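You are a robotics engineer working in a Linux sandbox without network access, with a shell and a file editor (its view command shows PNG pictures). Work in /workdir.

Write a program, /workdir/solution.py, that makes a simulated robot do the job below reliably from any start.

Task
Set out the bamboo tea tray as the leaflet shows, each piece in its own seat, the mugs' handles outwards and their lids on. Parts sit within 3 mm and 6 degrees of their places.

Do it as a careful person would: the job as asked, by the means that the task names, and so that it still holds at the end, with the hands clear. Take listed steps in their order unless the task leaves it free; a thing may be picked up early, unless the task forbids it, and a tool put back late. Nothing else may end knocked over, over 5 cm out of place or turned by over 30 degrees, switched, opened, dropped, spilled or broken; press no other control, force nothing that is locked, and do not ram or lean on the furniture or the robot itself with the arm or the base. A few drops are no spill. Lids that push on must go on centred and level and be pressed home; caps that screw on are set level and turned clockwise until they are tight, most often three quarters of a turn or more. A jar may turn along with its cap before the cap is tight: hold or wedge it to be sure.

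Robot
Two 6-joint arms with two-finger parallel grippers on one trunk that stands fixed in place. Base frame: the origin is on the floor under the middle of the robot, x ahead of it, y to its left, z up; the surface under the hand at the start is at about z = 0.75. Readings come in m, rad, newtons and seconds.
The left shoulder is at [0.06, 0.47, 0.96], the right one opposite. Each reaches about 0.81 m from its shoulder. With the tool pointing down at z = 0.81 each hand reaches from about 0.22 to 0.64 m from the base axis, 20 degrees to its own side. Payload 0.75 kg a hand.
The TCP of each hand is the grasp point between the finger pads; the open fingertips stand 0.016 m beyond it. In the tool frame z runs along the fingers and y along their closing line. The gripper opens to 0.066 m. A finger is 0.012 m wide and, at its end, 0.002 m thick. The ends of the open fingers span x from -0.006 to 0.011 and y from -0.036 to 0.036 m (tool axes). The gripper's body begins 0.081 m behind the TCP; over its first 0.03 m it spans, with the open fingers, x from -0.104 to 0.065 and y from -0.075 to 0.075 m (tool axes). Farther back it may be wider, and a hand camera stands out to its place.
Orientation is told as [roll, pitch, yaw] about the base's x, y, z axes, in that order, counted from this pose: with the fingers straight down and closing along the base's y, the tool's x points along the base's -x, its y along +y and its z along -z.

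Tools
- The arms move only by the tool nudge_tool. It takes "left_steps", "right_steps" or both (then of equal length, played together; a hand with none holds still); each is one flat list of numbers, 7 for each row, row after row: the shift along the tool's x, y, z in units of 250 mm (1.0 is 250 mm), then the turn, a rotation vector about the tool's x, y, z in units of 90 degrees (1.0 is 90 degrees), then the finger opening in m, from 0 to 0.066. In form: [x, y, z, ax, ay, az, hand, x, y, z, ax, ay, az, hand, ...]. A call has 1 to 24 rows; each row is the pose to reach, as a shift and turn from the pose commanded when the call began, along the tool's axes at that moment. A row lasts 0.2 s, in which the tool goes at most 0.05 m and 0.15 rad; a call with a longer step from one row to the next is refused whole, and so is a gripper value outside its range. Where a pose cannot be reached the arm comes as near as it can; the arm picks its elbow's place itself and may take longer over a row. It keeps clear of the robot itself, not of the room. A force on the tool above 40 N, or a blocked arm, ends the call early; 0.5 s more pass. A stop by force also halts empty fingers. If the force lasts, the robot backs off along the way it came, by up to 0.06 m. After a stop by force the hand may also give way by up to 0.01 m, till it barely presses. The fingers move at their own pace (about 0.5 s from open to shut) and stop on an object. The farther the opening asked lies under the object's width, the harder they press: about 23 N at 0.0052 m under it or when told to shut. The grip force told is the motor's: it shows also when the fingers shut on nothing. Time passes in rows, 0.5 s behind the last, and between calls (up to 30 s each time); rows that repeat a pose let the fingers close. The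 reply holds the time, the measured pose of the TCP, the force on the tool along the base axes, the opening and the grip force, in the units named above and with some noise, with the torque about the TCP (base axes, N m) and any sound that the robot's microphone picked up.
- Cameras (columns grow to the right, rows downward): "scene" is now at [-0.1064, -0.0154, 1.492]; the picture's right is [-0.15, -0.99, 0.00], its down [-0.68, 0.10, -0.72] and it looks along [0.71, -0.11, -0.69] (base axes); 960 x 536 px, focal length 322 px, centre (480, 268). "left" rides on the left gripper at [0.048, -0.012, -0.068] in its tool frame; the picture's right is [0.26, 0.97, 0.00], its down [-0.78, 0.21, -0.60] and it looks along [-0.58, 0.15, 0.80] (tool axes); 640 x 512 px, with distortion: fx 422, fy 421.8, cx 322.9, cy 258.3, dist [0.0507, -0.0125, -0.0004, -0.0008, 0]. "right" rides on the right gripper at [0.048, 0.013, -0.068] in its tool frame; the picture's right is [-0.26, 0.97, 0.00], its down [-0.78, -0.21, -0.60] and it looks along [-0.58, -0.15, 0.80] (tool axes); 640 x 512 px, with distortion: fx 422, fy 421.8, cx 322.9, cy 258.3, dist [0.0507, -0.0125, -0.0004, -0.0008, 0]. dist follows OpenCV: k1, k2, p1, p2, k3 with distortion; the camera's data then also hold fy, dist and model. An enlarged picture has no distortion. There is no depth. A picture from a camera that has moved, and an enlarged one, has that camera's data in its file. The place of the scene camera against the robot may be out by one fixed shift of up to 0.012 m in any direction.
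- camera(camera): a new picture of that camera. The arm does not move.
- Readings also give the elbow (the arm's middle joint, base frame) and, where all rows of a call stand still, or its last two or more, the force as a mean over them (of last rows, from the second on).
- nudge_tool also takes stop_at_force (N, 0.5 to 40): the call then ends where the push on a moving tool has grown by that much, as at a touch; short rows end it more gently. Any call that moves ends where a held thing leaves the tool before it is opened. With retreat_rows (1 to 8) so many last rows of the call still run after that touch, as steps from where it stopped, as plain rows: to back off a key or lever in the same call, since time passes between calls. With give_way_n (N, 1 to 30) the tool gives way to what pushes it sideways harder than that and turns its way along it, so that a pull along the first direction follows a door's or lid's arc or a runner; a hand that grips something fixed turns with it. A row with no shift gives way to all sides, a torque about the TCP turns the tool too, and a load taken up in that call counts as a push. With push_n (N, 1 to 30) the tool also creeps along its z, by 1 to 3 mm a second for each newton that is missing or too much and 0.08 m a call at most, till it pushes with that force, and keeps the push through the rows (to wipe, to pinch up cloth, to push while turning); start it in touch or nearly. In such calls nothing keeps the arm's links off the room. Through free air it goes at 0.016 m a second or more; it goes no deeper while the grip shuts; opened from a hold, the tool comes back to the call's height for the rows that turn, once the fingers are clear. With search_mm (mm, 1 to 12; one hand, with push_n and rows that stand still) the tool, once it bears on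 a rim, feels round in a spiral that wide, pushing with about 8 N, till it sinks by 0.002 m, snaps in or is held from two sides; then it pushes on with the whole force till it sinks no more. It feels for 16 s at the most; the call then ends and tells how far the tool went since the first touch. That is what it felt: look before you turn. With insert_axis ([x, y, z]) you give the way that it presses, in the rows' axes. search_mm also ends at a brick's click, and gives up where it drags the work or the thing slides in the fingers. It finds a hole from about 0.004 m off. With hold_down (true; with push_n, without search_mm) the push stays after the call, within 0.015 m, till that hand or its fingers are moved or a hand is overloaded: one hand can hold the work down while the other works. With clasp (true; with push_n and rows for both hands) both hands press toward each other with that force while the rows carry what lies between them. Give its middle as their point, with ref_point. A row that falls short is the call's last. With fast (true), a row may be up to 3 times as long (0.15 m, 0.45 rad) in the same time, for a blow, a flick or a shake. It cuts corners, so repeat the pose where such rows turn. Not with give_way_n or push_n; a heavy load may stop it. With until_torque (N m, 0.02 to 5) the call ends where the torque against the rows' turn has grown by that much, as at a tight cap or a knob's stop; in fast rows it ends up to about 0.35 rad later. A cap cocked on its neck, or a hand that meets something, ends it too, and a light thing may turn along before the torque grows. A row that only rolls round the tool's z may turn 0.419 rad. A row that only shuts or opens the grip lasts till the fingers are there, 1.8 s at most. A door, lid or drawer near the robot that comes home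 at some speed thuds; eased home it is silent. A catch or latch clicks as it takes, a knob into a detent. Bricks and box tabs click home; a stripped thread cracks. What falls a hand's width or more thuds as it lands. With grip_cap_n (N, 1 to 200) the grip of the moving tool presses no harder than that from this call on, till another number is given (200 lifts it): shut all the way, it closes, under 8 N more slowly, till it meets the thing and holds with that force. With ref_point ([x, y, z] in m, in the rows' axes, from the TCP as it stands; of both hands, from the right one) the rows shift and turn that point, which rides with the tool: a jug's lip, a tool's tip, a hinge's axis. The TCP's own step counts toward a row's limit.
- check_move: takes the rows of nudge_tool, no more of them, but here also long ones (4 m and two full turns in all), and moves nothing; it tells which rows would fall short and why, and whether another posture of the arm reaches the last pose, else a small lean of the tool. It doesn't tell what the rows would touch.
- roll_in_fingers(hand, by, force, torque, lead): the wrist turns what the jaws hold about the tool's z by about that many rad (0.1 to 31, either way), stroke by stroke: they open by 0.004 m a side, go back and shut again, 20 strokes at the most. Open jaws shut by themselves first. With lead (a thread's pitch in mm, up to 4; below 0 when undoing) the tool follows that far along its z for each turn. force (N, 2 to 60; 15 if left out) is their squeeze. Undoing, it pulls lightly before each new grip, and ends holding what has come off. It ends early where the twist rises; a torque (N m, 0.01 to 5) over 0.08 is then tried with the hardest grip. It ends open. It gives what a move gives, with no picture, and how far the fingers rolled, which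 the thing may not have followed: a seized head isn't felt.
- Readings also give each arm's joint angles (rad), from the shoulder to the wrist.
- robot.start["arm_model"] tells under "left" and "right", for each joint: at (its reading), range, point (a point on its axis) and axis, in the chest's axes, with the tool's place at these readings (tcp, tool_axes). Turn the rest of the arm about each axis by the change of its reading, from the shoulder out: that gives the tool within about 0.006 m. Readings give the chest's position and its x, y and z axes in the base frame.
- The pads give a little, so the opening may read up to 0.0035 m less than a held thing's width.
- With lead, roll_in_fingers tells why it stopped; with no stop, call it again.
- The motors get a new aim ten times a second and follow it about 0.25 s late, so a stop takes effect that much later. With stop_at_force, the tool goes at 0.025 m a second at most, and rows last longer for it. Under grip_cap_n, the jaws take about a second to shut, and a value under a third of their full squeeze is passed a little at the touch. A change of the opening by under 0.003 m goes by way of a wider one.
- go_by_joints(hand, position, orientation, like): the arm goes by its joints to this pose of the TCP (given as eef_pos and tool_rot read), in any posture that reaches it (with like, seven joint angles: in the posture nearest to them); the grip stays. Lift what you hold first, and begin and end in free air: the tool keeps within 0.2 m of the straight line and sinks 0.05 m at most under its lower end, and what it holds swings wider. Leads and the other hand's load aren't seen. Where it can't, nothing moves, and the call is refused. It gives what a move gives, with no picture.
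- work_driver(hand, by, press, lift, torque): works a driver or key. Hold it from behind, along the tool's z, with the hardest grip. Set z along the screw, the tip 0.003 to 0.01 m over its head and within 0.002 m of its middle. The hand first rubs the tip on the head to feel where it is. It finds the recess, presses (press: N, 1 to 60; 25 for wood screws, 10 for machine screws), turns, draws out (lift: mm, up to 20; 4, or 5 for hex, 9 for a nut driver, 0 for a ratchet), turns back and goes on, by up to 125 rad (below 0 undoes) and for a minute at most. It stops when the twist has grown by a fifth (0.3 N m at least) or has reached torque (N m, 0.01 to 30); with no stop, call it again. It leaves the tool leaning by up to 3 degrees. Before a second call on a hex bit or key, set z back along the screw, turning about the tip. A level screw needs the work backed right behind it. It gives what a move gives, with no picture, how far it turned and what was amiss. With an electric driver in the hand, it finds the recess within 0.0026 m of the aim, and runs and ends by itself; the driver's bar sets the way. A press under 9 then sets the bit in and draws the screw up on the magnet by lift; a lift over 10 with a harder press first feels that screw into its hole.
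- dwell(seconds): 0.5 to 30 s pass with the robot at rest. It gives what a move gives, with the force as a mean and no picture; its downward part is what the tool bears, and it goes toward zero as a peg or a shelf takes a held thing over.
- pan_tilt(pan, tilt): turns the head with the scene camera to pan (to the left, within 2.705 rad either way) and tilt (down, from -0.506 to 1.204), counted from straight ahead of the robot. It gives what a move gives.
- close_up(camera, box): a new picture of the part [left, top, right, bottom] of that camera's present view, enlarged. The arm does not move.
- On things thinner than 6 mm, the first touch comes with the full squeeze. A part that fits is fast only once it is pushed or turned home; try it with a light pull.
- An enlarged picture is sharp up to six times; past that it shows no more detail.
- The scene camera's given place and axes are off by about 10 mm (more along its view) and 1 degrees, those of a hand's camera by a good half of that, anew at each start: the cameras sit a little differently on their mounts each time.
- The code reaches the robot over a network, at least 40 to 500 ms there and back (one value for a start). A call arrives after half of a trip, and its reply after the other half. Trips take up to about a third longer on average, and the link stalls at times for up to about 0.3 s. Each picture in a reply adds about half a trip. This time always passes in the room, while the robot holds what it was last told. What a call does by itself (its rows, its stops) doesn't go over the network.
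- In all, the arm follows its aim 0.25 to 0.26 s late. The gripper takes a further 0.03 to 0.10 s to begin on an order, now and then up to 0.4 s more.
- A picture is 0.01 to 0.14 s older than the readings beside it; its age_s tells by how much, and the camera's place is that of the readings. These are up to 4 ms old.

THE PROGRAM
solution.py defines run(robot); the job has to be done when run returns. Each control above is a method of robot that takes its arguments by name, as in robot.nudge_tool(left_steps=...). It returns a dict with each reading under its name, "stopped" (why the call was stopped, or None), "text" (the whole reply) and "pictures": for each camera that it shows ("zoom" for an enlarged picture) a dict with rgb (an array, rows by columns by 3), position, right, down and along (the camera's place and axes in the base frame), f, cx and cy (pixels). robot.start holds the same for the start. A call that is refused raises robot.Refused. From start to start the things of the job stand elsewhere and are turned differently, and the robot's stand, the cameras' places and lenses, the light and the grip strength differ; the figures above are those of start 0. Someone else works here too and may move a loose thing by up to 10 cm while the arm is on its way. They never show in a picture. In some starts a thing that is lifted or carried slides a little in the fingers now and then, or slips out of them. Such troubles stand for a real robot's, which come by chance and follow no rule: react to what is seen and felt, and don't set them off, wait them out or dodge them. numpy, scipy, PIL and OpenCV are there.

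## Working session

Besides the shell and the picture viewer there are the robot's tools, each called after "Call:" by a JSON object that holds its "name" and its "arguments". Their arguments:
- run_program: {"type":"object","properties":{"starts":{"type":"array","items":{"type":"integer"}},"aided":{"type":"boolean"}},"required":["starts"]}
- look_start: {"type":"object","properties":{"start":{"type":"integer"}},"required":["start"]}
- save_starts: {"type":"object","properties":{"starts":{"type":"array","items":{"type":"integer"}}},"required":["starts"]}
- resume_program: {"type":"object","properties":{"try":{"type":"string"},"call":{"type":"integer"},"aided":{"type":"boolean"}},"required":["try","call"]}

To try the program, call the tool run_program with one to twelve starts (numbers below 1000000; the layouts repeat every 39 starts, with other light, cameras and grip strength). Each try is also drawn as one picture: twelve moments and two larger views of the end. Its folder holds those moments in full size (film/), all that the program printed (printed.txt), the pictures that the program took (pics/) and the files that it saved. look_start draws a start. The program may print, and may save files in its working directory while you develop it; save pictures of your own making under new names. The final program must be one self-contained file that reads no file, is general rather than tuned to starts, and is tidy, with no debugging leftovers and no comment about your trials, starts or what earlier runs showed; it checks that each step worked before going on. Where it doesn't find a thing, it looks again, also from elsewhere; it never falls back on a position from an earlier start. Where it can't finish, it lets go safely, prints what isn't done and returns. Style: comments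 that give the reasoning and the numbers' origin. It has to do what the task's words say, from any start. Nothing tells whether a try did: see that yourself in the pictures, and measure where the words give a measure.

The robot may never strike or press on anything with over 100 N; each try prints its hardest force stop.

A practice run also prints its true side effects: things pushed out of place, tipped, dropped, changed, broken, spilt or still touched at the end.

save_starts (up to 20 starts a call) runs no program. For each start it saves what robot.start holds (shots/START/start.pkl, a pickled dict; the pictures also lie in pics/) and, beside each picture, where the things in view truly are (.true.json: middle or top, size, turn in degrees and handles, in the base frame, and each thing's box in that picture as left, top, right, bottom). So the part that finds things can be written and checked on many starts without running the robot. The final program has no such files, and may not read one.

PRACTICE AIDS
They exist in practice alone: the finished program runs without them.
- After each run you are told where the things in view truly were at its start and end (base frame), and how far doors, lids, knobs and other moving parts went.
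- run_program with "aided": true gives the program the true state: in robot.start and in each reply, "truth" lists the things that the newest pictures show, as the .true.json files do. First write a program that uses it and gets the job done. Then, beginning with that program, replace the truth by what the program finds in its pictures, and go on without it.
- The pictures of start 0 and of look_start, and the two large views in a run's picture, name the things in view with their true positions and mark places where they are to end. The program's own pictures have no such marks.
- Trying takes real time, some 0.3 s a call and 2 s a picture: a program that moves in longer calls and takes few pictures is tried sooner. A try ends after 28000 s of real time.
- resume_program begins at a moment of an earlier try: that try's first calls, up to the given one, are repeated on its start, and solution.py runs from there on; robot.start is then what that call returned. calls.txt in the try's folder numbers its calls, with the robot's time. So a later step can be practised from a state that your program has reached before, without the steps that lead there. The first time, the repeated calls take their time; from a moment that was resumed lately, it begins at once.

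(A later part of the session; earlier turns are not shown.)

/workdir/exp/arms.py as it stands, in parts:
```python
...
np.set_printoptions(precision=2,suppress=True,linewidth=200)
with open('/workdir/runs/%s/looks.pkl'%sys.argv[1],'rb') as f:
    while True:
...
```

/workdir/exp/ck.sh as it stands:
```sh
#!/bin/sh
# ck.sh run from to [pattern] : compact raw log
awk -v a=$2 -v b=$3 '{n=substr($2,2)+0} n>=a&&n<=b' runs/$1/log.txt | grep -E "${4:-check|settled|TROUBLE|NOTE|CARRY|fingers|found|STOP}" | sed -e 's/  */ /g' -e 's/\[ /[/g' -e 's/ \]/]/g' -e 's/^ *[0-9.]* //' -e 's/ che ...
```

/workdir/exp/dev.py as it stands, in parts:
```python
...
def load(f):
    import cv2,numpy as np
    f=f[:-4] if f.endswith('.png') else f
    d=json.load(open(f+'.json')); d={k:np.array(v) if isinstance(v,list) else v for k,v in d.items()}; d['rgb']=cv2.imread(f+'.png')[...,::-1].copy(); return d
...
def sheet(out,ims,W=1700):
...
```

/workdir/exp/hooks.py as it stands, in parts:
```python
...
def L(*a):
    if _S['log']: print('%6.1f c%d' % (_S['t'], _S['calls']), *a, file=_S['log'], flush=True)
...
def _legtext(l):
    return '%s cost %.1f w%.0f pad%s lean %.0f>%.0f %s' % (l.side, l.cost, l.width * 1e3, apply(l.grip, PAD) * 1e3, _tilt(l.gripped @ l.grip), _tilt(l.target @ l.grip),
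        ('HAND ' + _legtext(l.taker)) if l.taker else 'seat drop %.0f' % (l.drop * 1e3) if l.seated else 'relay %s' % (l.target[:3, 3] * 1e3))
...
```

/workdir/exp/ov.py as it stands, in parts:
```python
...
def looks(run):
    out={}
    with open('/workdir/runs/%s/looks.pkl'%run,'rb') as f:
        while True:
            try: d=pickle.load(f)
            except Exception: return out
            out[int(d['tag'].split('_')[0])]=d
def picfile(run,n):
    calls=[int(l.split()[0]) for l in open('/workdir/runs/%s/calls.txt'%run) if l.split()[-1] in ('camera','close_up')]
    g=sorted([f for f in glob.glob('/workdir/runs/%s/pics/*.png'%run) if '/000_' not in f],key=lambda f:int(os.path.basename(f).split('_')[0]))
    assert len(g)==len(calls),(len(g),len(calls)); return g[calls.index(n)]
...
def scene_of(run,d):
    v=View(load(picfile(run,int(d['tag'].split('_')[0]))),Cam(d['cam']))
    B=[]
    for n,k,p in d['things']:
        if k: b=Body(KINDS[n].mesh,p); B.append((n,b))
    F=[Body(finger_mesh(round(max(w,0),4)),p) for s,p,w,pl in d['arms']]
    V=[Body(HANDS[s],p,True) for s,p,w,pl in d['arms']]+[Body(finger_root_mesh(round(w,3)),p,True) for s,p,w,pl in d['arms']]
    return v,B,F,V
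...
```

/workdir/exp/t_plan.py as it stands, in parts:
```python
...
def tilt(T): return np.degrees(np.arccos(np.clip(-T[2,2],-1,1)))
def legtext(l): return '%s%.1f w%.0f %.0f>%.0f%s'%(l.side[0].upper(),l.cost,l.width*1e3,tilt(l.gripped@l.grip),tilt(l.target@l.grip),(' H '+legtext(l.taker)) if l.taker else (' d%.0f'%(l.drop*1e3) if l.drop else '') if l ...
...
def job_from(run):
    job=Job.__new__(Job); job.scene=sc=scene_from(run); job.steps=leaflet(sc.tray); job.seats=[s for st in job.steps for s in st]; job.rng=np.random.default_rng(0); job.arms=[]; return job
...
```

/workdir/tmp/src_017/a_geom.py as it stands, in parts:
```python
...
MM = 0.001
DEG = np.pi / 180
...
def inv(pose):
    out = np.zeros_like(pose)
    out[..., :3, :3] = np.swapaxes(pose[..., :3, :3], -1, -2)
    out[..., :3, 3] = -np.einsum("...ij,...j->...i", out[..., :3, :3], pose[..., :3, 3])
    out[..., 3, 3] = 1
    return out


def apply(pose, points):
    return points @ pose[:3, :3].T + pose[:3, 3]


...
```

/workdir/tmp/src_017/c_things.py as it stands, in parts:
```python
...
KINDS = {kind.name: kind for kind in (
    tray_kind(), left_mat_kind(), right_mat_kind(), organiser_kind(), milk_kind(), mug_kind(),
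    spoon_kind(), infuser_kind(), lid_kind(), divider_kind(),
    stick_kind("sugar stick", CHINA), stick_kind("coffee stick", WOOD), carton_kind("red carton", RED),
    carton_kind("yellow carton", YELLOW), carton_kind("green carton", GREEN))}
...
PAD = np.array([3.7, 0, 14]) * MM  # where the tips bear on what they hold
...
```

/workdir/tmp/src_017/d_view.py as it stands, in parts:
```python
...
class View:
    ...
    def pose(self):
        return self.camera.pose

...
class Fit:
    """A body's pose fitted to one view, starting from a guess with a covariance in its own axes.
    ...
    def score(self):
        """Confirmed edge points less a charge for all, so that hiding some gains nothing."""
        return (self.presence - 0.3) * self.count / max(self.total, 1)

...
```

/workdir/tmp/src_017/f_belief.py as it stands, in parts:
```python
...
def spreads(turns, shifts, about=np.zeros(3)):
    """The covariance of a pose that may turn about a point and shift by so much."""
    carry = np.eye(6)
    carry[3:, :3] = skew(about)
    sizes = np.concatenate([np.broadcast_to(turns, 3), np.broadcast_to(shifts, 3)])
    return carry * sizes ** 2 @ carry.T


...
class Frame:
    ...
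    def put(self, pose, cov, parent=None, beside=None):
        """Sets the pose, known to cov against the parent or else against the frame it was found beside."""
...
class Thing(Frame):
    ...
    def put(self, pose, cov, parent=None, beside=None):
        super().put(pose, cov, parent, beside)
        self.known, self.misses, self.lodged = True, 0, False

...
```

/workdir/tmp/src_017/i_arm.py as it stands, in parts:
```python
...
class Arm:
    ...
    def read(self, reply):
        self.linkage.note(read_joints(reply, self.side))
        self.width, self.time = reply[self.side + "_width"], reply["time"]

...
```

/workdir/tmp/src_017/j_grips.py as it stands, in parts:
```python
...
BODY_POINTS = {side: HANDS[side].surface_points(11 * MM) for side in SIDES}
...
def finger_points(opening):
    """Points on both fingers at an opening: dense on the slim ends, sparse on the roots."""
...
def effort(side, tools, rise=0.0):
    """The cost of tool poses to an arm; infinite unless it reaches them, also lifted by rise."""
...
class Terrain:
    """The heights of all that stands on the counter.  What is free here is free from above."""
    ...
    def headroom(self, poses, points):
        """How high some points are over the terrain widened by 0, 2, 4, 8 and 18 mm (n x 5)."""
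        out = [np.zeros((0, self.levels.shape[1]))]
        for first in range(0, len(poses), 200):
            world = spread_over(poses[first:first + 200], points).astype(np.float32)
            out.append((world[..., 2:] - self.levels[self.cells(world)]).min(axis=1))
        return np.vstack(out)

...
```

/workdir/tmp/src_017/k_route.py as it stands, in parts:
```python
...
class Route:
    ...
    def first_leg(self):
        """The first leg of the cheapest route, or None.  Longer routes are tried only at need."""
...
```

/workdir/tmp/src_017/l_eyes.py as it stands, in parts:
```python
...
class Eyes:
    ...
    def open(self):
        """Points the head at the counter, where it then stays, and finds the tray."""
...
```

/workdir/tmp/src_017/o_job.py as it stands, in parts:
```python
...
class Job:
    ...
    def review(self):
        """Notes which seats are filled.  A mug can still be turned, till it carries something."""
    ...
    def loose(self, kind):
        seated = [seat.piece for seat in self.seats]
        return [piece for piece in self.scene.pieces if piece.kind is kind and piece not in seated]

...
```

View /workdir/tmp/a.png

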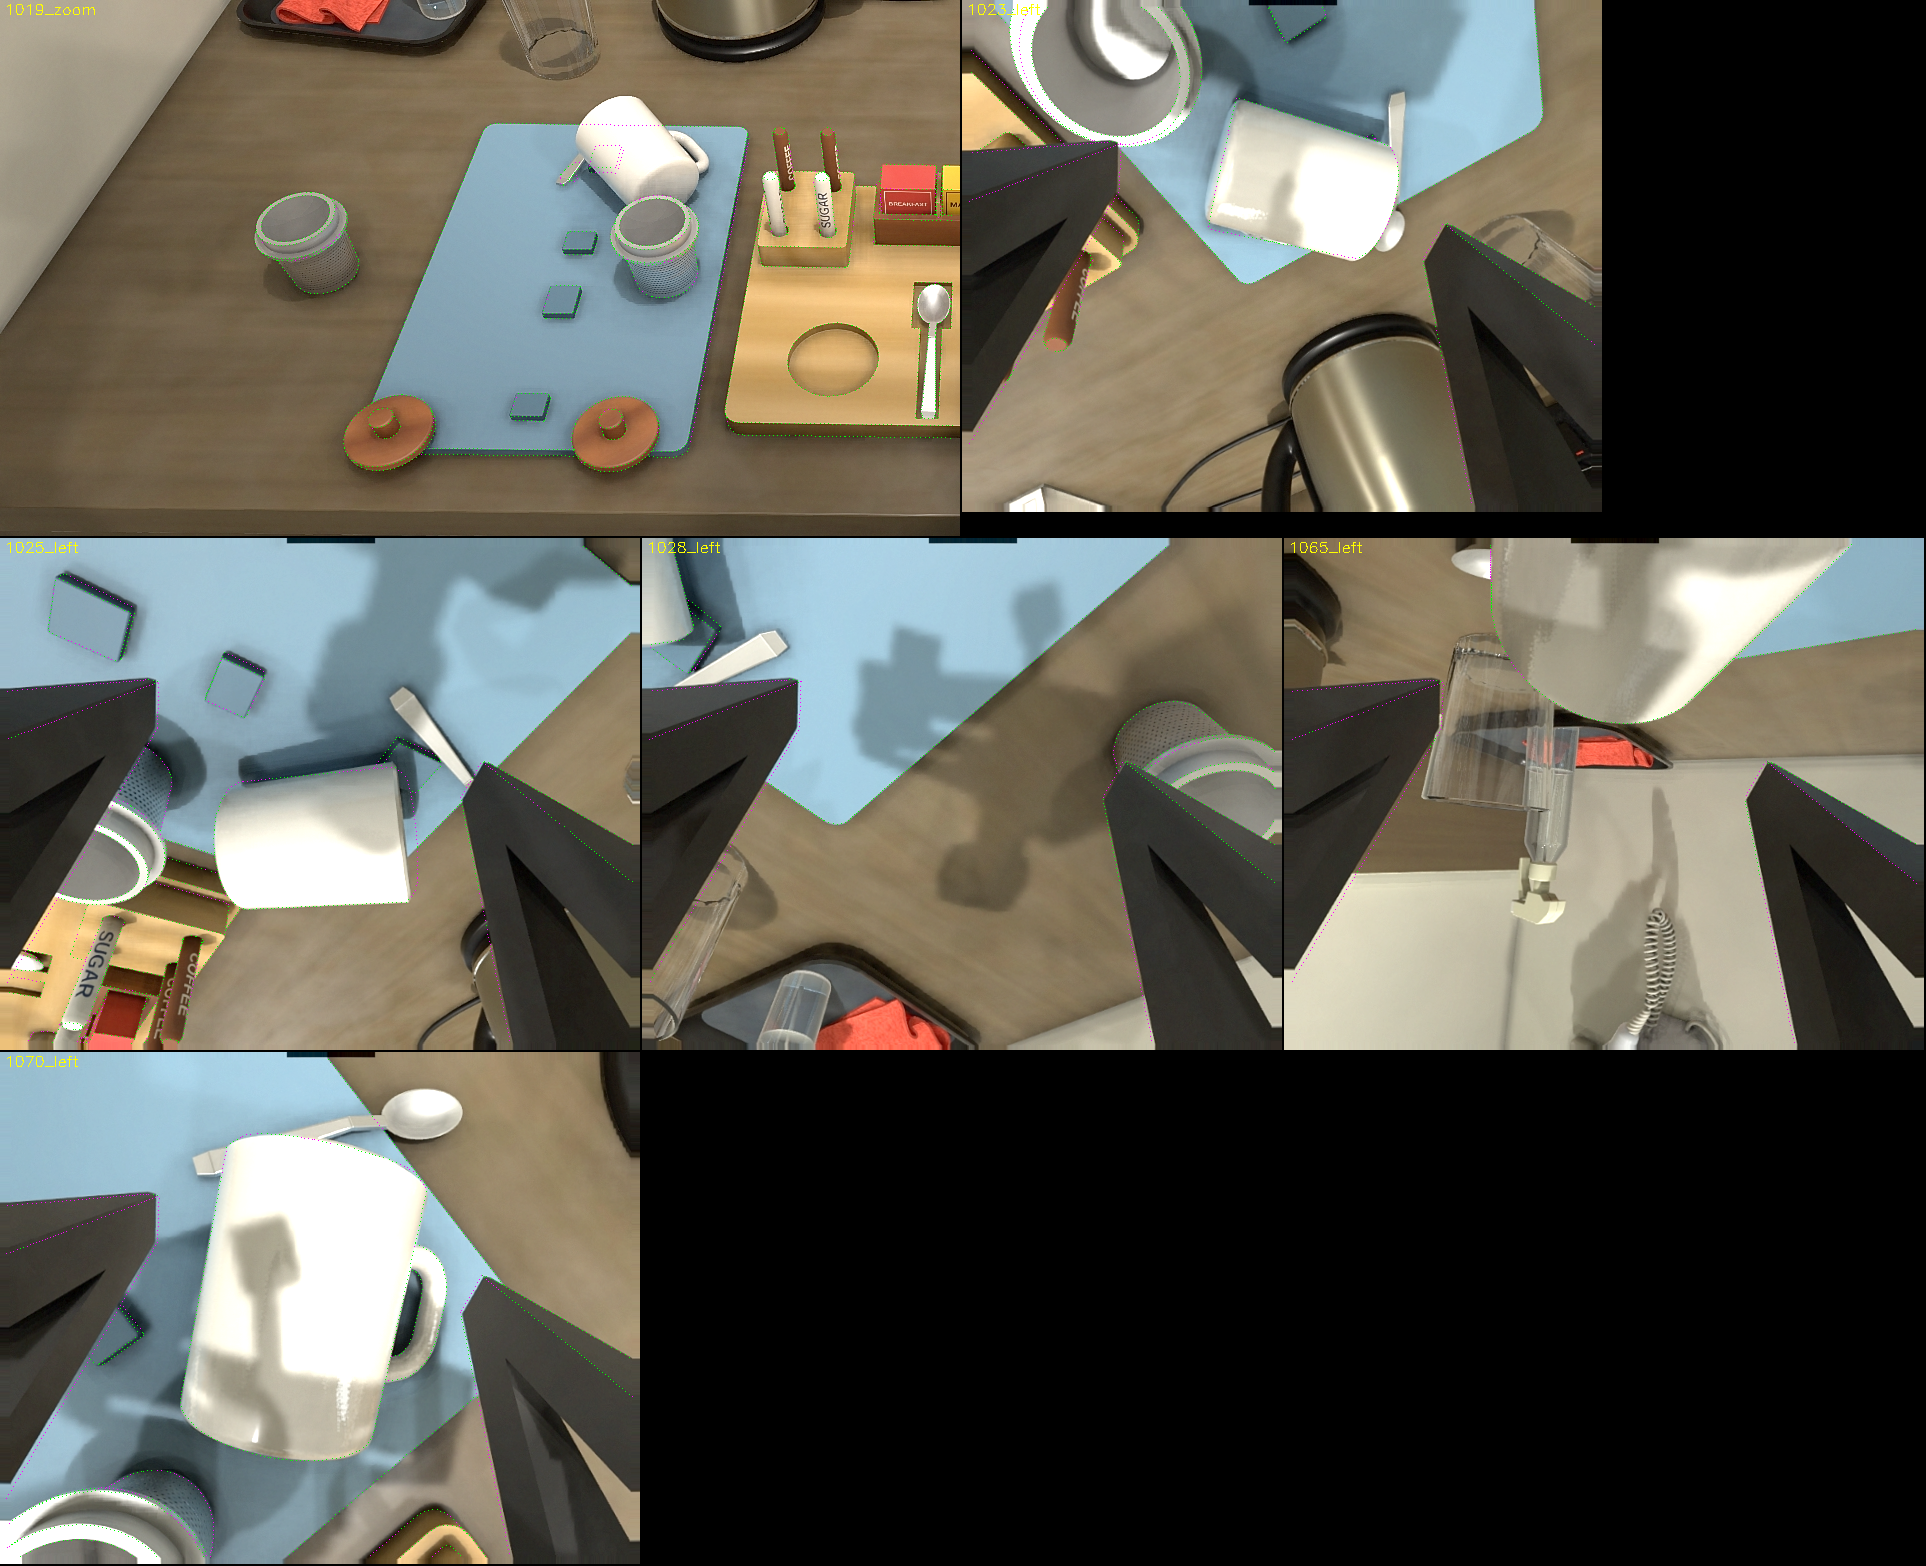

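```bash
cd /workdir && cat > tmp/flip.py <<'EOF'
import sys; a=sys.argv; sys.argv=a[:1]
__name__='x'; exec(open('/workdir/exp/ov.py').read())
run=a[1]; L=looks(run)
np.set_printoptions(precision=2,suppress=True)
for t in map(int,a[2:]):
    d=L[t]; v,B,F,V=scene_of(run,d)
    for n,b in B:
        if n=='mug' and b.pose[2,2]<0.7 and b.pose[1,3]>-0.4:
            k=KINDS['mug']; others=[x for m,x in B if x is not b]+F+V
            prior=spreads(7*DEG,3*MM,k.mesh.middle); out=[]
            for P in (b.pose,b.pose@k.upended):
                f=Fit(v,k.mesh,P,prior,others); f=Fit(v,k.mesh,f.pose,spreads(3*DEG,1.5*MM,k.mesh.middle),others)
                out.append('tilt %3.0f sup %.2f pres %.2f n %d/%d score %.3f z %.0f'%(np.degrees(np.arccos(f.pose[2,2])),f.support,f.presence,f.count,f.total,f.score(),1e3*(apply(f.pose,k.skin)[:,2].min()-0.75)))
            print(d['tag'],' | '.join(out))
EOF
python3 tmp/flip.py 017_start7 1023 1025 1046 1053 1055 1065 1070 1075 1077; echo; grep -E "CARRY mug|found mug|check mug" runs/016_start14/log.txt | sed 's/  */ /g' | cut -c1-100,170-260 | head -20;  grep -E "CARRY mug|found mug" runs/016_start2/log.txt | sed 's/  */ /g' | cut -c1-150
```

```text
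1023_left tilt 106 sup 0.65 pres 0.65 n 155/250 score 0.217 z 0 | tilt  83 sup 0.76 pres 0.76 n 158/252 score 0.290 z 9
1025_left tilt 100 sup 0.74 pres 0.74 n 147/245 score 0.263 z -12 | tilt  83 sup 0.89 pres 0.89 n 249/327 score 0.453 z 8
1046_left tilt  98 sup 0.57 pres 0.57 n 112/323 score 0.093 z -18 | tilt  82 sup 0.79 pres 0.79 n 47/250 score 0.091 z -6
1053_left tilt  99 sup 0.00 pres 0.00 n 0/0 score -0.000 z -16 | tilt  81 sup 0.00 pres 0.00 n 0/0 score -0.000 z -13
1055_left tilt  99 sup 0.00 pres 0.00 n 0/0 score -0.000 z -16 | tilt  81 sup 0.00 pres 0.00 n 0/0 score -0.000 z -13
1065_left tilt 102 sup 0.84 pres 0.84 n 196/450 score 0.237 z -9 | tilt  84 sup 0.83 pres 0.83 n 180/500 score 0.191 z -4
1070_left tilt 107 sup 0.89 pres 0.89 n 313/424 score 0.432 z 2 | tilt  84 sup 0.92 pres 0.92 n 312/423 score 0.458 z 9
1075_left tilt 101 sup 0.96 pres 0.96 n 157/451 score 0.230 z 5 | tilt  83 sup 0.95 pres 0.95 n 150/500 score 0.195 z 8
1077_left tilt 100 sup 0.52 pres 0.52 n 207/500 score 0.090 z 4 | tilt  84 sup 0.74 pres 0.77 n 192/500 score 0.182 z 9

 4.9 c8 found mug 0.96 [620.8 272.5 800.4] tilt 1 est-true [ 7.8 -0.5 -0.6] tilt 1/1
 4.9 c8 found mug 0.95 [712.8 123.8 792.2] tilt 46 est-true [7.8 1.8 4.2] tilt 46/48
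1170.0 c725 CARRY mug [613.5 277.2 800.4] tilt 1 seat [-62. -96. 8.] left cost 4.4 w6 pad[ 11.5 -28.
1194.2 c733 check mug True 0.65 est-true [ 0.4 4.2 -0.6] tilt 1/1
1226.2 c748 check mug True 0.88 inhand [-1.5 1.1 0.5 -0.1 -0.5 1.1] toseat [-1.5 -1. -0.3 0.4 -1.1 2
1230.5 c752 check mug True 0.89 inhand [-1.6 1. 0.4 -0.6 -0.2 0.9] toseat [ 0.1 0.2 0.2 -0.7 2.5 8.3
1240.4 c759 check mug True 0.90 inhand [-1.5 1.1 0.3 -0.6 -0.2 1. ] toseat [ 0.2 0. 0.2 -0.5 1.5 5.9
1244.9 c763 check mug True 0.90 inhand [-1.5 1.1 0.3 -0.3 -0.2 1. ] toseat [-0.1 -0.1 0.2 -0.3 2.7 1
1254.1 c770 check mug True 0.89 inhand [-1.6 1.1 0.2 -0.3 -0.1 1. ] toseat [ 0.3 -0.3 0.1 1.3 2.1 4.
1256.8 c773 check mug True 0.88 inhand [-1.2 1. -0.1 -0.2 -0.1 1.1] toseat [ 0.7 -0.1 0.1 1.8 2.5 5.
1261.5 c777 check mug True 0.90 inhand [-1.2 1. -0.1 -0.2 -0.1 1. ] toseat [ 0.2 -0.1 0. 0.3 2.7 8.2
1270.9 c784 check mug True 0.89 inhand [-1.2 1.4 -0.1 -0. -0.2 1.1] toseat [-0. -0.1 -0.1 0.3 1.4 2.
1273.6 c787 check mug True 0.90 inhand [-1.4 1.3 -0.1 -0.1 -0.1 0.7] toseat [ 0.1 -0.2 0.1 1.3 1.4 2
1278.3 c792 check mug True 0.87 inhand [-1.5 1.3 -0.1 -0.1 -0.1 0.8] toseat [-0. -0.1 0.1 -0.2 0.7 9
1284.8 c797 check mug True 0.91 inhand [-1.5 1.4 -0.1 -0.1 -0.1 0.7] toseat [ 0.2 -0.2 0.2 1.3 1.9 6
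1289.4 c801 check mug True 0.90 inhand [-1.6 1.5 -0.1 -0.1 -0.1 0.7] toseat [ 0.5 -0.4 0.3 0.8 2.8 1
1297.1 c807 check mug True 0.91 inhand [-1.6 1.5 -0.2 -0. -0.1 0.8] toseat [ 0.1 -0.2 -0.2 1. 0.8 7.
1301.2 c812 check mug True 0.88 inhand [-1.7 1.6 -0.2 0. -0.1 0.9] toseat [-0.1 0.3 0.2 -2.1 2.1 10.
1311.4 c819 check mug True 0.90 inhand [-1.6 1.6 -0.3 0.1 -0.1 0.9] toseat [ 0.4 -0.3 0.1 0.7 3.5 9.
1316.1 c824 check mug True 0.89 inhand [-1.7 1.7 -0.3 -0.2 -0.1 0.9] toseat [-0.1 -0.3 0.1 1.3 0.8 1
 6.0 c8 found mug 0.98 [538.7 439.8 791.7] tilt 0 est-true [-13.3 11.8 -1.3] tilt 0/0
 6.0 c8 found mug 0.94 [537.8 203.4 799.7] tilt 0 est-true [-10.2 11.4 -1.3] tilt 0/0
1780.4 c995 CARRY mug [547.4 191.4 800.6] tilt 0 seat [-62. -96. 8.] left cost 2.9 w5 pad[ 3.4 31. 73.2] lean 10>10 relay [268.8 27.7 750. ] cpu 228
1849.7 c1018 CARRY mug [277.9 15.2 793.1] tilt 0 seat [-62. -96. 8.] right cost 0.2 w5 pad[-23.3 -20.6 73.2] lean 0>0 seat drop 0 cpu 236
1909.5 c1050 CARRY mug [553.3 429.5 791.3] tilt 1 seat [-62. 96. 8.] left cost 1.0 w5 pad[12.1 28.6 73.2] lean 21>20 seat drop 0 cpu 245
1968.0 c1075 found mug 0.96 [496.9 442.7 774.8] tilt 88 est-true [-0.1 -0.3 -1.2] tilt 88/89
1968.0 c1076 CARRY mug [496.9 442.7 774.8] tilt 88 seat [-62. 96. 8.] left cost 3.2 w6 pad[-26.2 -16.3 77.6] lean 38>50 seat drop 0 cpu 256
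1986.9 c1080 found mug 0.68 [514.2 459. 770.5] tilt 88 est-true [17.2 16. -5.5] tilt 88/89
1986.9 c1080 CARRY mug [514.2 459. 770.5] tilt 88 seat [-62. 96. 8.] left cost 5.2 w6 pad[ 10.9 -28.9 73.2] lean 51>40 relay [361.3 353.4 758.4] cpu 2
2004.0 c1084 CARRY mug [497. 443.1 775.3] tilt 88 seat [-62. 96. 8.] left cost 3.2 w6 pad[-26.2 -16.3 77.6] lean 39>50 seat drop 0 cpu 269
2016.5 c1088 found mug 0.69 [514.3 459.3 770.4] tilt 88 est-true [17.3 16.3 -5.6] tilt 88/89
2016.5 c1088 CARRY mug [514.3 459.3 770.4] tilt 88 seat [-62. 96. 8.] left cost 5.9 w6 pad[ 10.9 -28.9 73.2] lean 50>40 relay [278.3 462.2 750. ] cpu 
2032.4 c1092 CARRY mug [497.8 443.2 775.2] tilt 88 seat [-62. 96. 8.] left cost 3.2 w6 pad[-26.2 -16.3 77.6] lean 38>50 seat drop 0 cpu 281
2045.4 c1096 found mug 0.70 [513.3 458.5 768.9] tilt 88 est-true [16.3 15.5 -7.1] tilt 88/89
2045.4 c1096 CARRY mug [513.3 458.5 768.9] tilt 88 seat [-62. 96. 8.] left cost 5.1 w6 pad[ 10.9 -28.9 73.2] lean 50>40 relay [489. 335.5 758.3] cpu 2
2061.6 c1100 CARRY mug [497.2 442.7 775.4] tilt 88 seat [-62. 96. 8.] left cost 3.2 w6 pad[-26.2 -16.3 77.6] lean 39>50 seat drop 0 cpu 295
2076.3 c1104 found mug 0.70 [513.4 458.4 769. ] tilt 88 est-true [16.4 15.4 -7. ] tilt 88/89
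2076.3 c1104 CARRY mug [513.4 458.4 769. ] tilt 88 seat [-62. 96. 8.] left cost 5.2 w6 pad[ 10.9 -28.9 73.2] lean 50>40 relay [378.1 340.3 758.3] cpu 
2090.0 c1108 CARRY mug [497.2 442.6 775.5] tilt 88 seat [-62. 96. 8.] left cost 3.2 w6 pad[-26.2 -16.3 77.6] lean 39>50 seat drop 0 cpu 304
2102.3 c1112 found mug 0.67 [499.7 445.1 770.8] tilt 88 est-true [ 2.7 2.1 -5.2] tilt 88/89
2102.3 c1112 CARRY mug [499.7 445.1 770.8] tilt 88 seat [-62. 96. 8.] left cost 3.9 w6 pad[-26.6 -15.7 73.2] lean 47>40 seat drop 0 cpu 310
2115.4 c1116 CARRY mug [497.4 442.2 775.7] tilt 88 seat [-62. 96. 8.] left cost 3.2 w6 pad[-26.2 -16.3 77.6] lean 38>50 seat drop 0 cpu 313
2128.1 c1120 found mug 0.68 [513.5 457.9 768.7] tilt 88 est-true [16.5 14.9 -7.3] tilt 88/89
2339.9 c1222 CARRY mug [497. 442. 776.3] tilt 89 seat [-62. 96. 8.] left cost 3.4 w6 pad[27.2 14.6 77.6] lean 41>50 seat drop 0 cpu 359
```

```bash
cd /workdir && W=170 exp/ck.sh 017_start7 990 1006 "move|fingers|TEXT|see" | cut -c1-150; python3 - <<'EOF'
import sys; sys.argv=['x']
__name__='x'; exec(open('/workdir/exp/ov.py').read())
ims=[]
for n in (950,993,996,1004):
    try:
        im=cv2.imread(picfile('017_start7',n)); cv2.putText(im,str(n),(5,20),0,0.7,(0,255,255),2); ims.append(im)
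    except Exception as e: print(n,e)
sheet('/workdir/tmp/a.png',ims,1920)
EOF
```

```text
c990 move l pace 10.0 miss [0.1 -0.5 -0.4] dq [0.1 7.4 -14.2 -1.6 10.2 0.8] F [-2. 1.7 -1.8] w 15.2
c991 see 991_left rigmat:0.95 tra:0.93 mug:0.77 mil:0.82
c992 see 992_rightzoom tra:0.82 mug:0.91 spo:0.75 org:0.89 mil:0.85 rigmat:0.97 lefmat:0.86
c993 see 993_zoom tra:0.94 rigmat:0.86 mug:0.77 spo:0.99
c994 move l pace 30.0 miss [-1.7 -0.6 0.5] dq [-0.6 -13.6 25.3 -4.2 -12.2 3.1] F [7.9 -3.1 -0.3] w 15.2
c996 TROUBLE in pick something has been moved
c997 move l pace 10.0 miss [0.2 -0.8 6.] dq [-1.5 -6.9 -5.3 1.3 4.2 -2.8] F [-2.1 0.8 -3.4] w 15.2
c998 move l pace 30.0 miss [-0.8 -0.7 -1.8] dq [-2.5 3.2 4.3 -0.6 3.9 -6.8] F [2.4 0.4 2.1] w 15.2
c1000 move r pace 10.0 miss [0.3 0.4 -0.9] dq [0.6 3.9 -0.8 0.9 0.8 -3.9] F [-1.7 -0.1 -1.] w 66.1
c1001 move r pace 30.0 miss [-0.1 0.5 0.3] dq [2.2 -2.2 0.5 0.6 -1. -6.5] F [2.7 -1.1 2.6] w 66.1
c1005 see 1003_zoom tra:0.93 lefmat:0.71 rigmat:0.89 org:0.79 mug:0.90 spo:0.99 mug:0.52 spo:0.23! sugsti:0.85 sugsti:0.89 inf:0.81 cofsti:0.80 cofsti
c1005 see 1004_zoom lefmat:0.74 tra:0.94 spo:0.99 mug:0.50! spo:0.24! sugsti:0.86 sugsti:0.85 inf:0.81 inf:0.90 cofsti:0.77 cofsti:0.77 redcar:0.85 or
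c1005 see 1005_zoom rigmat:0.92 tra:0.92 mug:0.90 grecar:0.84 org:0.81 div:0.76 mil:0.90 mil:0.93 yelcar:0.92
c1005 see 1003_zoom tra:0.93 lefmat:0.71 rigmat:0.89 org:0.79 mug:0.90 spo:0.99 mug:0.50 spo:0.23! sugsti:0.85 sugsti:0.89 inf:0.81 cofsti:0.80 cofsti
c1005 see 1004_zoom lefmat:0.74 tra:0.94 spo:0.99 mug:0.50 spo:0.24! sugsti:0.86 sugsti:0.85 inf:0.81 inf:0.90 cofsti:0.77 cofsti:0.76 redcar:0.85 org
c1005 see 1005_zoom rigmat:0.92 tra:0.92 mug:0.90 grecar:0.84 org:0.80 div:0.76 mil:0.90 mil:0.93 yelcar:0.92
```

View /workdir/tmp/a.png

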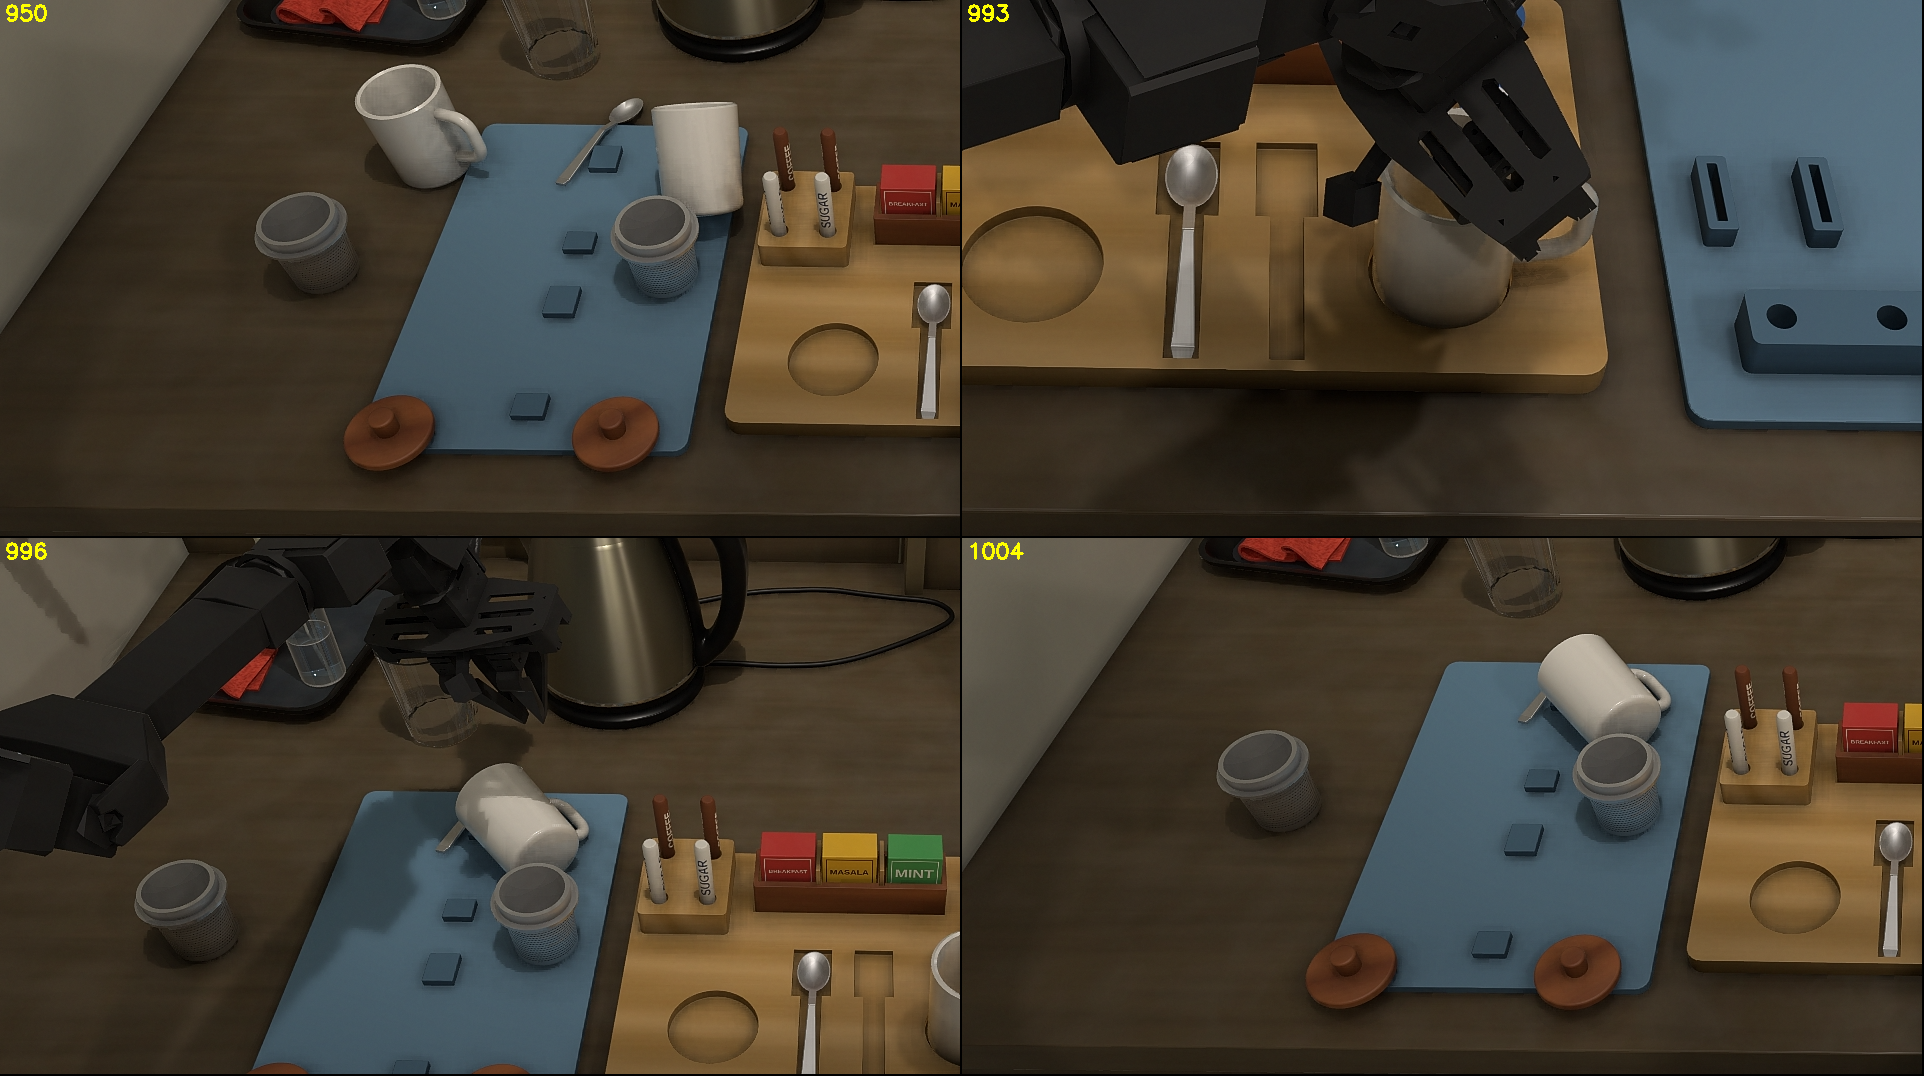

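```bash
cd /workdir && cat > tmp/q.py <<'EOF'
import sys; sys.argv=sys.argv[:1]
__name__='x'
exec(open('/workdir/exp/t_plan.py').read())
os.environ['CAL']='1'
def looks(run):
    out={}
    with open('/workdir/runs/%s/looks.pkl'%run,'rb') as f:
        while True:
            try: d=pickle.load(f)
            except Exception: return out
            out[int(d['tag'].split('_')[0])]=d
run='017_start7'; L=looks(run)
for n in (912,934):
    job=job_from(run); sc=job.scene
    for t,(nm,k,p) in zip(sc.boards+sc.pieces,L[n]['things']):
        if k: t.put(p,np.eye(6)*1e-8); t.merit=1
    job.review(); seat=[s for s in job.seats if s.kind.name=='spoon' and not s.piece][0]; p=job.loose(seat.kind)[0]
    print(n,p.middle*1e3,p.pose[:3,0]*100,p.pose[:3,2]*100)
    for without in ([],[q for q in sc.pieces if q.name in('mug','infuser')]):
        r=Route(sc,p,seat,job.rng,without); l=r.first_leg(); print(len(without),l and legtext(l))
        tools,op,picks=r.picks(2)
        e=effort('left',tools,0.04); print('  reach',np.isfinite(e).sum(),'free',np.isfinite(picks['left']).sum())
        T=tools[np.isfinite(e)]; f=r.terrain.headroom(T,finger_points(0.016)); b=r.terrain.headroom(T,BODY_POINTS['left'])
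        o=np.argsort(-np.minimum(f[:,0]+0.0007,f[:,1]+0.002))[:6]
        for i in o: print('   lean %.0f'%tilt(T[i]),'pad',apply(inv(p.pose)@T[i],PAD)*1e3,'fingers',f[i,:3]*1e4,'body',b[i,2]*1e3,'effort %.1f'%e[np.isfinite(e)][i])
h=Terrain(sc).levels[:,0].reshape(Terrain.SHAPE)[330:450,540:720][::-1,::-1]; im=cv2.applyColorMap(np.uint8(np.clip((h-0.75)*4000,0,255)),cv2.COLORMAP_TURBO)
cv2.imwrite('/workdir/tmp/a.png',cv2.resize(im,None,fx=4,fy=4,interpolation=0))
EOF
python3 tmp/q.py
```

```text
912 [692. 325. 760.] [ 93. -36.  -8.] [10.  3. 99.]
0 None
  reach 148 free 0
   lean 16 pad [ 0. -0.  8.] fingers [-4. -4. -4.] body -3.461897373199463 effort 2.3
   lean 22 pad [ 0. -0.  8.] fingers [-4. -4. -4.] body -11.330246925354004 effort 0.5
   lean 23 pad [0. 0. 8.] fingers [-6. -6. -6.] body -17.5321102142334 effort 0.4
   lean 32 pad [0. 0. 8.] fingers [ -8. -13. -13.] body -14.326155185699463 effort 0.5
   lean 22 pad [13. -0.  9.] fingers [ -8. -10. -10.] body -11.926770210266113 effort 1.2
   lean 32 pad [0. 0. 8.] fingers [-8. -8. -8.] body -8.50069522857666 effort 0.5
4 L7.7 w6 22>20 relay
  reach 148 free 2
   lean 16 pad [ 0. -0.  8.] fingers [-4. -4. -4.] body -1.0835528373718262 effort 2.3
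   lean 22 pad [ 0. -0.  8.] fingers [-4. -4. -4.] body 53.059279918670654 effort 0.5
   lean 23 pad [0. 0. 8.] fingers [-6. -6. -6.] body 50.221920013427734 effort 0.4
   lean 32 pad [0. 0. 8.] fingers [ -8. -13. -13.] body 35.29512882232666 effort 0.5
   lean 22 pad [13. -0.  9.] fingers [ -8. -10. -10.] body 52.468180656433105 effort 1.2
   lean 32 pad [0. 0. 8.] fingers [-8. -8. -8.] body 36.96846961975098 effort 0.5
934 [692. 325. 760.] [ 93. -36.  -8.] [12.  9. 99.]
0 None
  reach 160 free 0
   lean 23 pad [ 0. -0.  8.] fingers [-8. -8. -8.] body 9.139299392700195 effort 0.4
   lean 24 pad [ 0. -0.  8.] fingers [-9. -9. -9.] body 12.915194034576416 effort 0.3
   lean 33 pad [1. 0. 8.] fingers [-12. -20. -20.] body -14.655709266662598 effort 0.6
   lean 33 pad [1. 0. 8.] fingers [-13. -13. -14.] body 6.186127662658691 effort 0.6
   lean 34 pad [ 0. -0.  8.] fingers [-13. -24. -24.] body -11.62952184677124 effort 0.7
   lean 23 pad [13. -0.  9.] fingers [-13. -13. -15.] body 23.74589443206787 effort 1.0
4 None
  reach 160 free 0
   lean 23 pad [ 0. -0.  8.] fingers [-8. -8. -8.] body 51.07754468917847 effort 0.4
   lean 24 pad [ 0. -0.  8.] fingers [-9. -9. -9.] body 49.20065402984619 effort 0.3
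   lean 33 pad [1. 0. 8.] fingers [-12. -20. -20.] body 32.45598077774048 effort 0.6
   lean 33 pad [1. 0. 8.] fingers [-13. -13. -14.] body 34.88731384277344 effort 0.6
   lean 34 pad [ 0. -0.  8.] fingers [-13. -24. -24.] body 29.57671880722046 effort 0.7
   lean 23 pad [13. -0.  9.] fingers [-13. -13. -15.] body 50.428032875061035 effort 1.0
```

```bash
cd /workdir && W=150 exp/ck.sh 017_start6 531 556 "check|TROUBLE|CARRY|found|refind|see" | cut -c1-130; W=150 exp/ck.sh 017_start12 469 492 "check|TROUBLE|CARRY|found|refind|see"| cut -c1-130; python3 exp/ov.py 017_start6 1 0 535 538; cp tmp/a.png tmp/b.png;  python3 exp/ov.py 017_start12 1 0 473 475; python3 -c "
import cv2,numpy as np
a,b=cv2.imread('/workdir/tmp/b.png'),cv2.imread('/workdir/tmp/a.png'); w=min(a.shape[1],b.shape[1],1284); cv2.imwrite('/workdir/tmp/a.png',np.vstack([a[:,:w],b[:,:w]]))"
```

```text
c531 see 531_zoom tra:0.96 org:0.79 rigmat:0.83 lefmat:0.91
c531 T 0.85 s[0.2 -0.6 0.3 0.2 -0.5 0.1] e[1.9 1.9 0.3] tilt 0/0
c531 CARRY milk [329.5 -394. 764.2] tilt 0 seat [90. -128.3 6.] right cost 0.5 w39 pad[0. 1.9 22.2] lean 30>30 seat drop 0 cpu 234
c539 see 539_right mil:0.00! rigmat:0.84
c539 refind milk False cpu 3.9
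c539 TROUBLE in pick the milk is not where it was
c545 see 543_zoom tra:0.96 lefmat:0.77 rigmat:0.95 org:0.86 mug:0.94 mug:0.91 grecar:0.76 sugsti:0.80 sugsti:0.89 inf:0.85 cofsti:
c545 see 544_zoom lefmat:0.80 tra:0.98 mug:0.92 mug:0.94 spo:0.82 sugsti:0.82 sugsti:0.90 inf:0.85 cofsti:0.73 cofsti:0.81 inf:0.8
c545 see 545_zoom rigmat:0.96 tra:0.98 grecar:0.76 yelcar:0.93 redcar:0.86 org:0.86 div:0.85 mil:0.91
c545 see 543_zoom tra:0.96 lefmat:0.77 rigmat:0.95 org:0.87 mug:0.94 mug:0.92 grecar:0.76 sugsti:0.80 sugsti:0.90 inf:0.85 cofsti:
c545 see 544_zoom lefmat:0.80 tra:0.97 mug:0.92 mug:0.94 spo:0.82 sugsti:0.82 sugsti:0.91 inf:0.85 cofsti:0.73 cofsti:0.81 inf:0.8
c545 see 545_zoom rigmat:0.96 tra:0.98 grecar:0.76 yelcar:0.93 redcar:0.86 org:0.86 div:0.85 mil:0.91
c545 found milk 0.94 [318.6 -463.5 762.9] tilt 0 e[5.6 -0.5 -0.1] tilt 0/0
c546 CARRY milk [438.9 -298.7 771.9] tilt 0 seat [90. -128.3 6.] right cost 0.6 w39 pad[0. 1.9 22.2] lean 30>30 seat drop 0 cpu 25
c550 see 550_right rigmat:0.83 yelcar:0.98 mil:0.85
c550 refind milk True cpu 0.3
c552 see 552_right rigmat:0.81 mil:0.85 yelcar:0.98
c552 T 0.85 e[3.9 1.3 0.9] tilt 1/0
c469 see 469_zoom tra:0.90 org:0.80 sugsti:0.82 sugsti:0.90 cofsti:0.78 cofsti:0.79 rigmat:0.93 grecar:0.87 div:0.86 div:0.91 mug:
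c469 T 0.91 s[0.3 0.2 0.1 -0.2 -0.1 0.3] e[5.6 -1.6 0.4] tilt 0/0
c469 CARRY milk [260.9 -337.1 764.] tilt 1 seat [90. -128.3 6.] right cost 0.9 w39 pad[0. 2.4 22.6] lean 40>40 seat drop 0 cpu 279
c476 see 476_right mil:0.01! rigmat:0.94
c476 refind milk False cpu 4.0
c476 TROUBLE in pick the milk is not where it was
c482 see 480_zoom tra:0.96 lefmat:0.87 rigmat:0.95 org:0.84 spo:0.89 mug:0.95 spo:0.80 redcar:0.94 mug:0.90 inf:0.85 sugsti:0.91 s
c482 see 481_zoom lefmat:0.90 tra:0.94 spo:0.89 spo:0.83 mug:0.95 mug:0.94 inf:0.84 inf:0.83 sugsti:0.92 sugsti:0.82 cofsti:0.79 c
c482 see 482_zoom rigmat:0.95 tra:0.98 redcar:0.95 yelcar:0.93 org:0.79 grecar:0.93 div:0.78 mil:0.91
c482 see 480_zoom tra:0.96 lefmat:0.87 rigmat:0.95 org:0.84 spo:0.89 mug:0.94 spo:0.79 redcar:0.94 mug:0.90 inf:0.85 sugsti:0.91 s
c482 see 481_zoom lefmat:0.90 tra:0.94 spo:0.89 spo:0.83 mug:0.95 mug:0.94 inf:0.84 inf:0.83 sugsti:0.93 sugsti:0.82 cofsti:0.79 c
c482 see 482_zoom rigmat:0.95 tra:0.98 redcar:0.95 yelcar:0.93 org:0.79 grecar:0.93 div:0.76 mil:0.91
c482 found milk 0.94 [296.3 -388.6 763.] tilt 0 e[3.3 -1.6 -0.] tilt 0/0
c483 CARRY milk [389.3 -181.5 771.6] tilt 0 seat [90. -128.3 6.] right cost 0.9 w39 pad[0. 2.4 22.6] lean 40>40 seat drop 0 cpu 28
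c486 see 486_right rigmat:0.87 yelcar:0.96 mil:0.84
c486 refind milk True cpu 0.4
c488 see 488_right rigmat:0.89 mil:0.84 yelcar:0.95
c488 T 0.84 e[4.4 -1.5 0.6] tilt 0/0Traceback (most recent call last):
  File "/workdir/exp/ov.py", line 27, in <module>
    raw=t.endswith('r'); d=L[int(t.rstrip('r'))]; v,B,F,V=scene_of(run,d); bs=[b for n,b in B]
                           ~^^^^^^^^^^^^^^^^^^^^
KeyError: 535
Traceback (most recent call last):
  File "/workdir/exp/ov.py", line 27, in <module>
    raw=t.endswith('r'); d=L[int(t.rstrip('r'))]; v,B,F,V=scene_of(run,d); bs=[b for n,b in B]
                           ~^^^^^^^^^^^^^^^^^^^^
KeyError: 473
```

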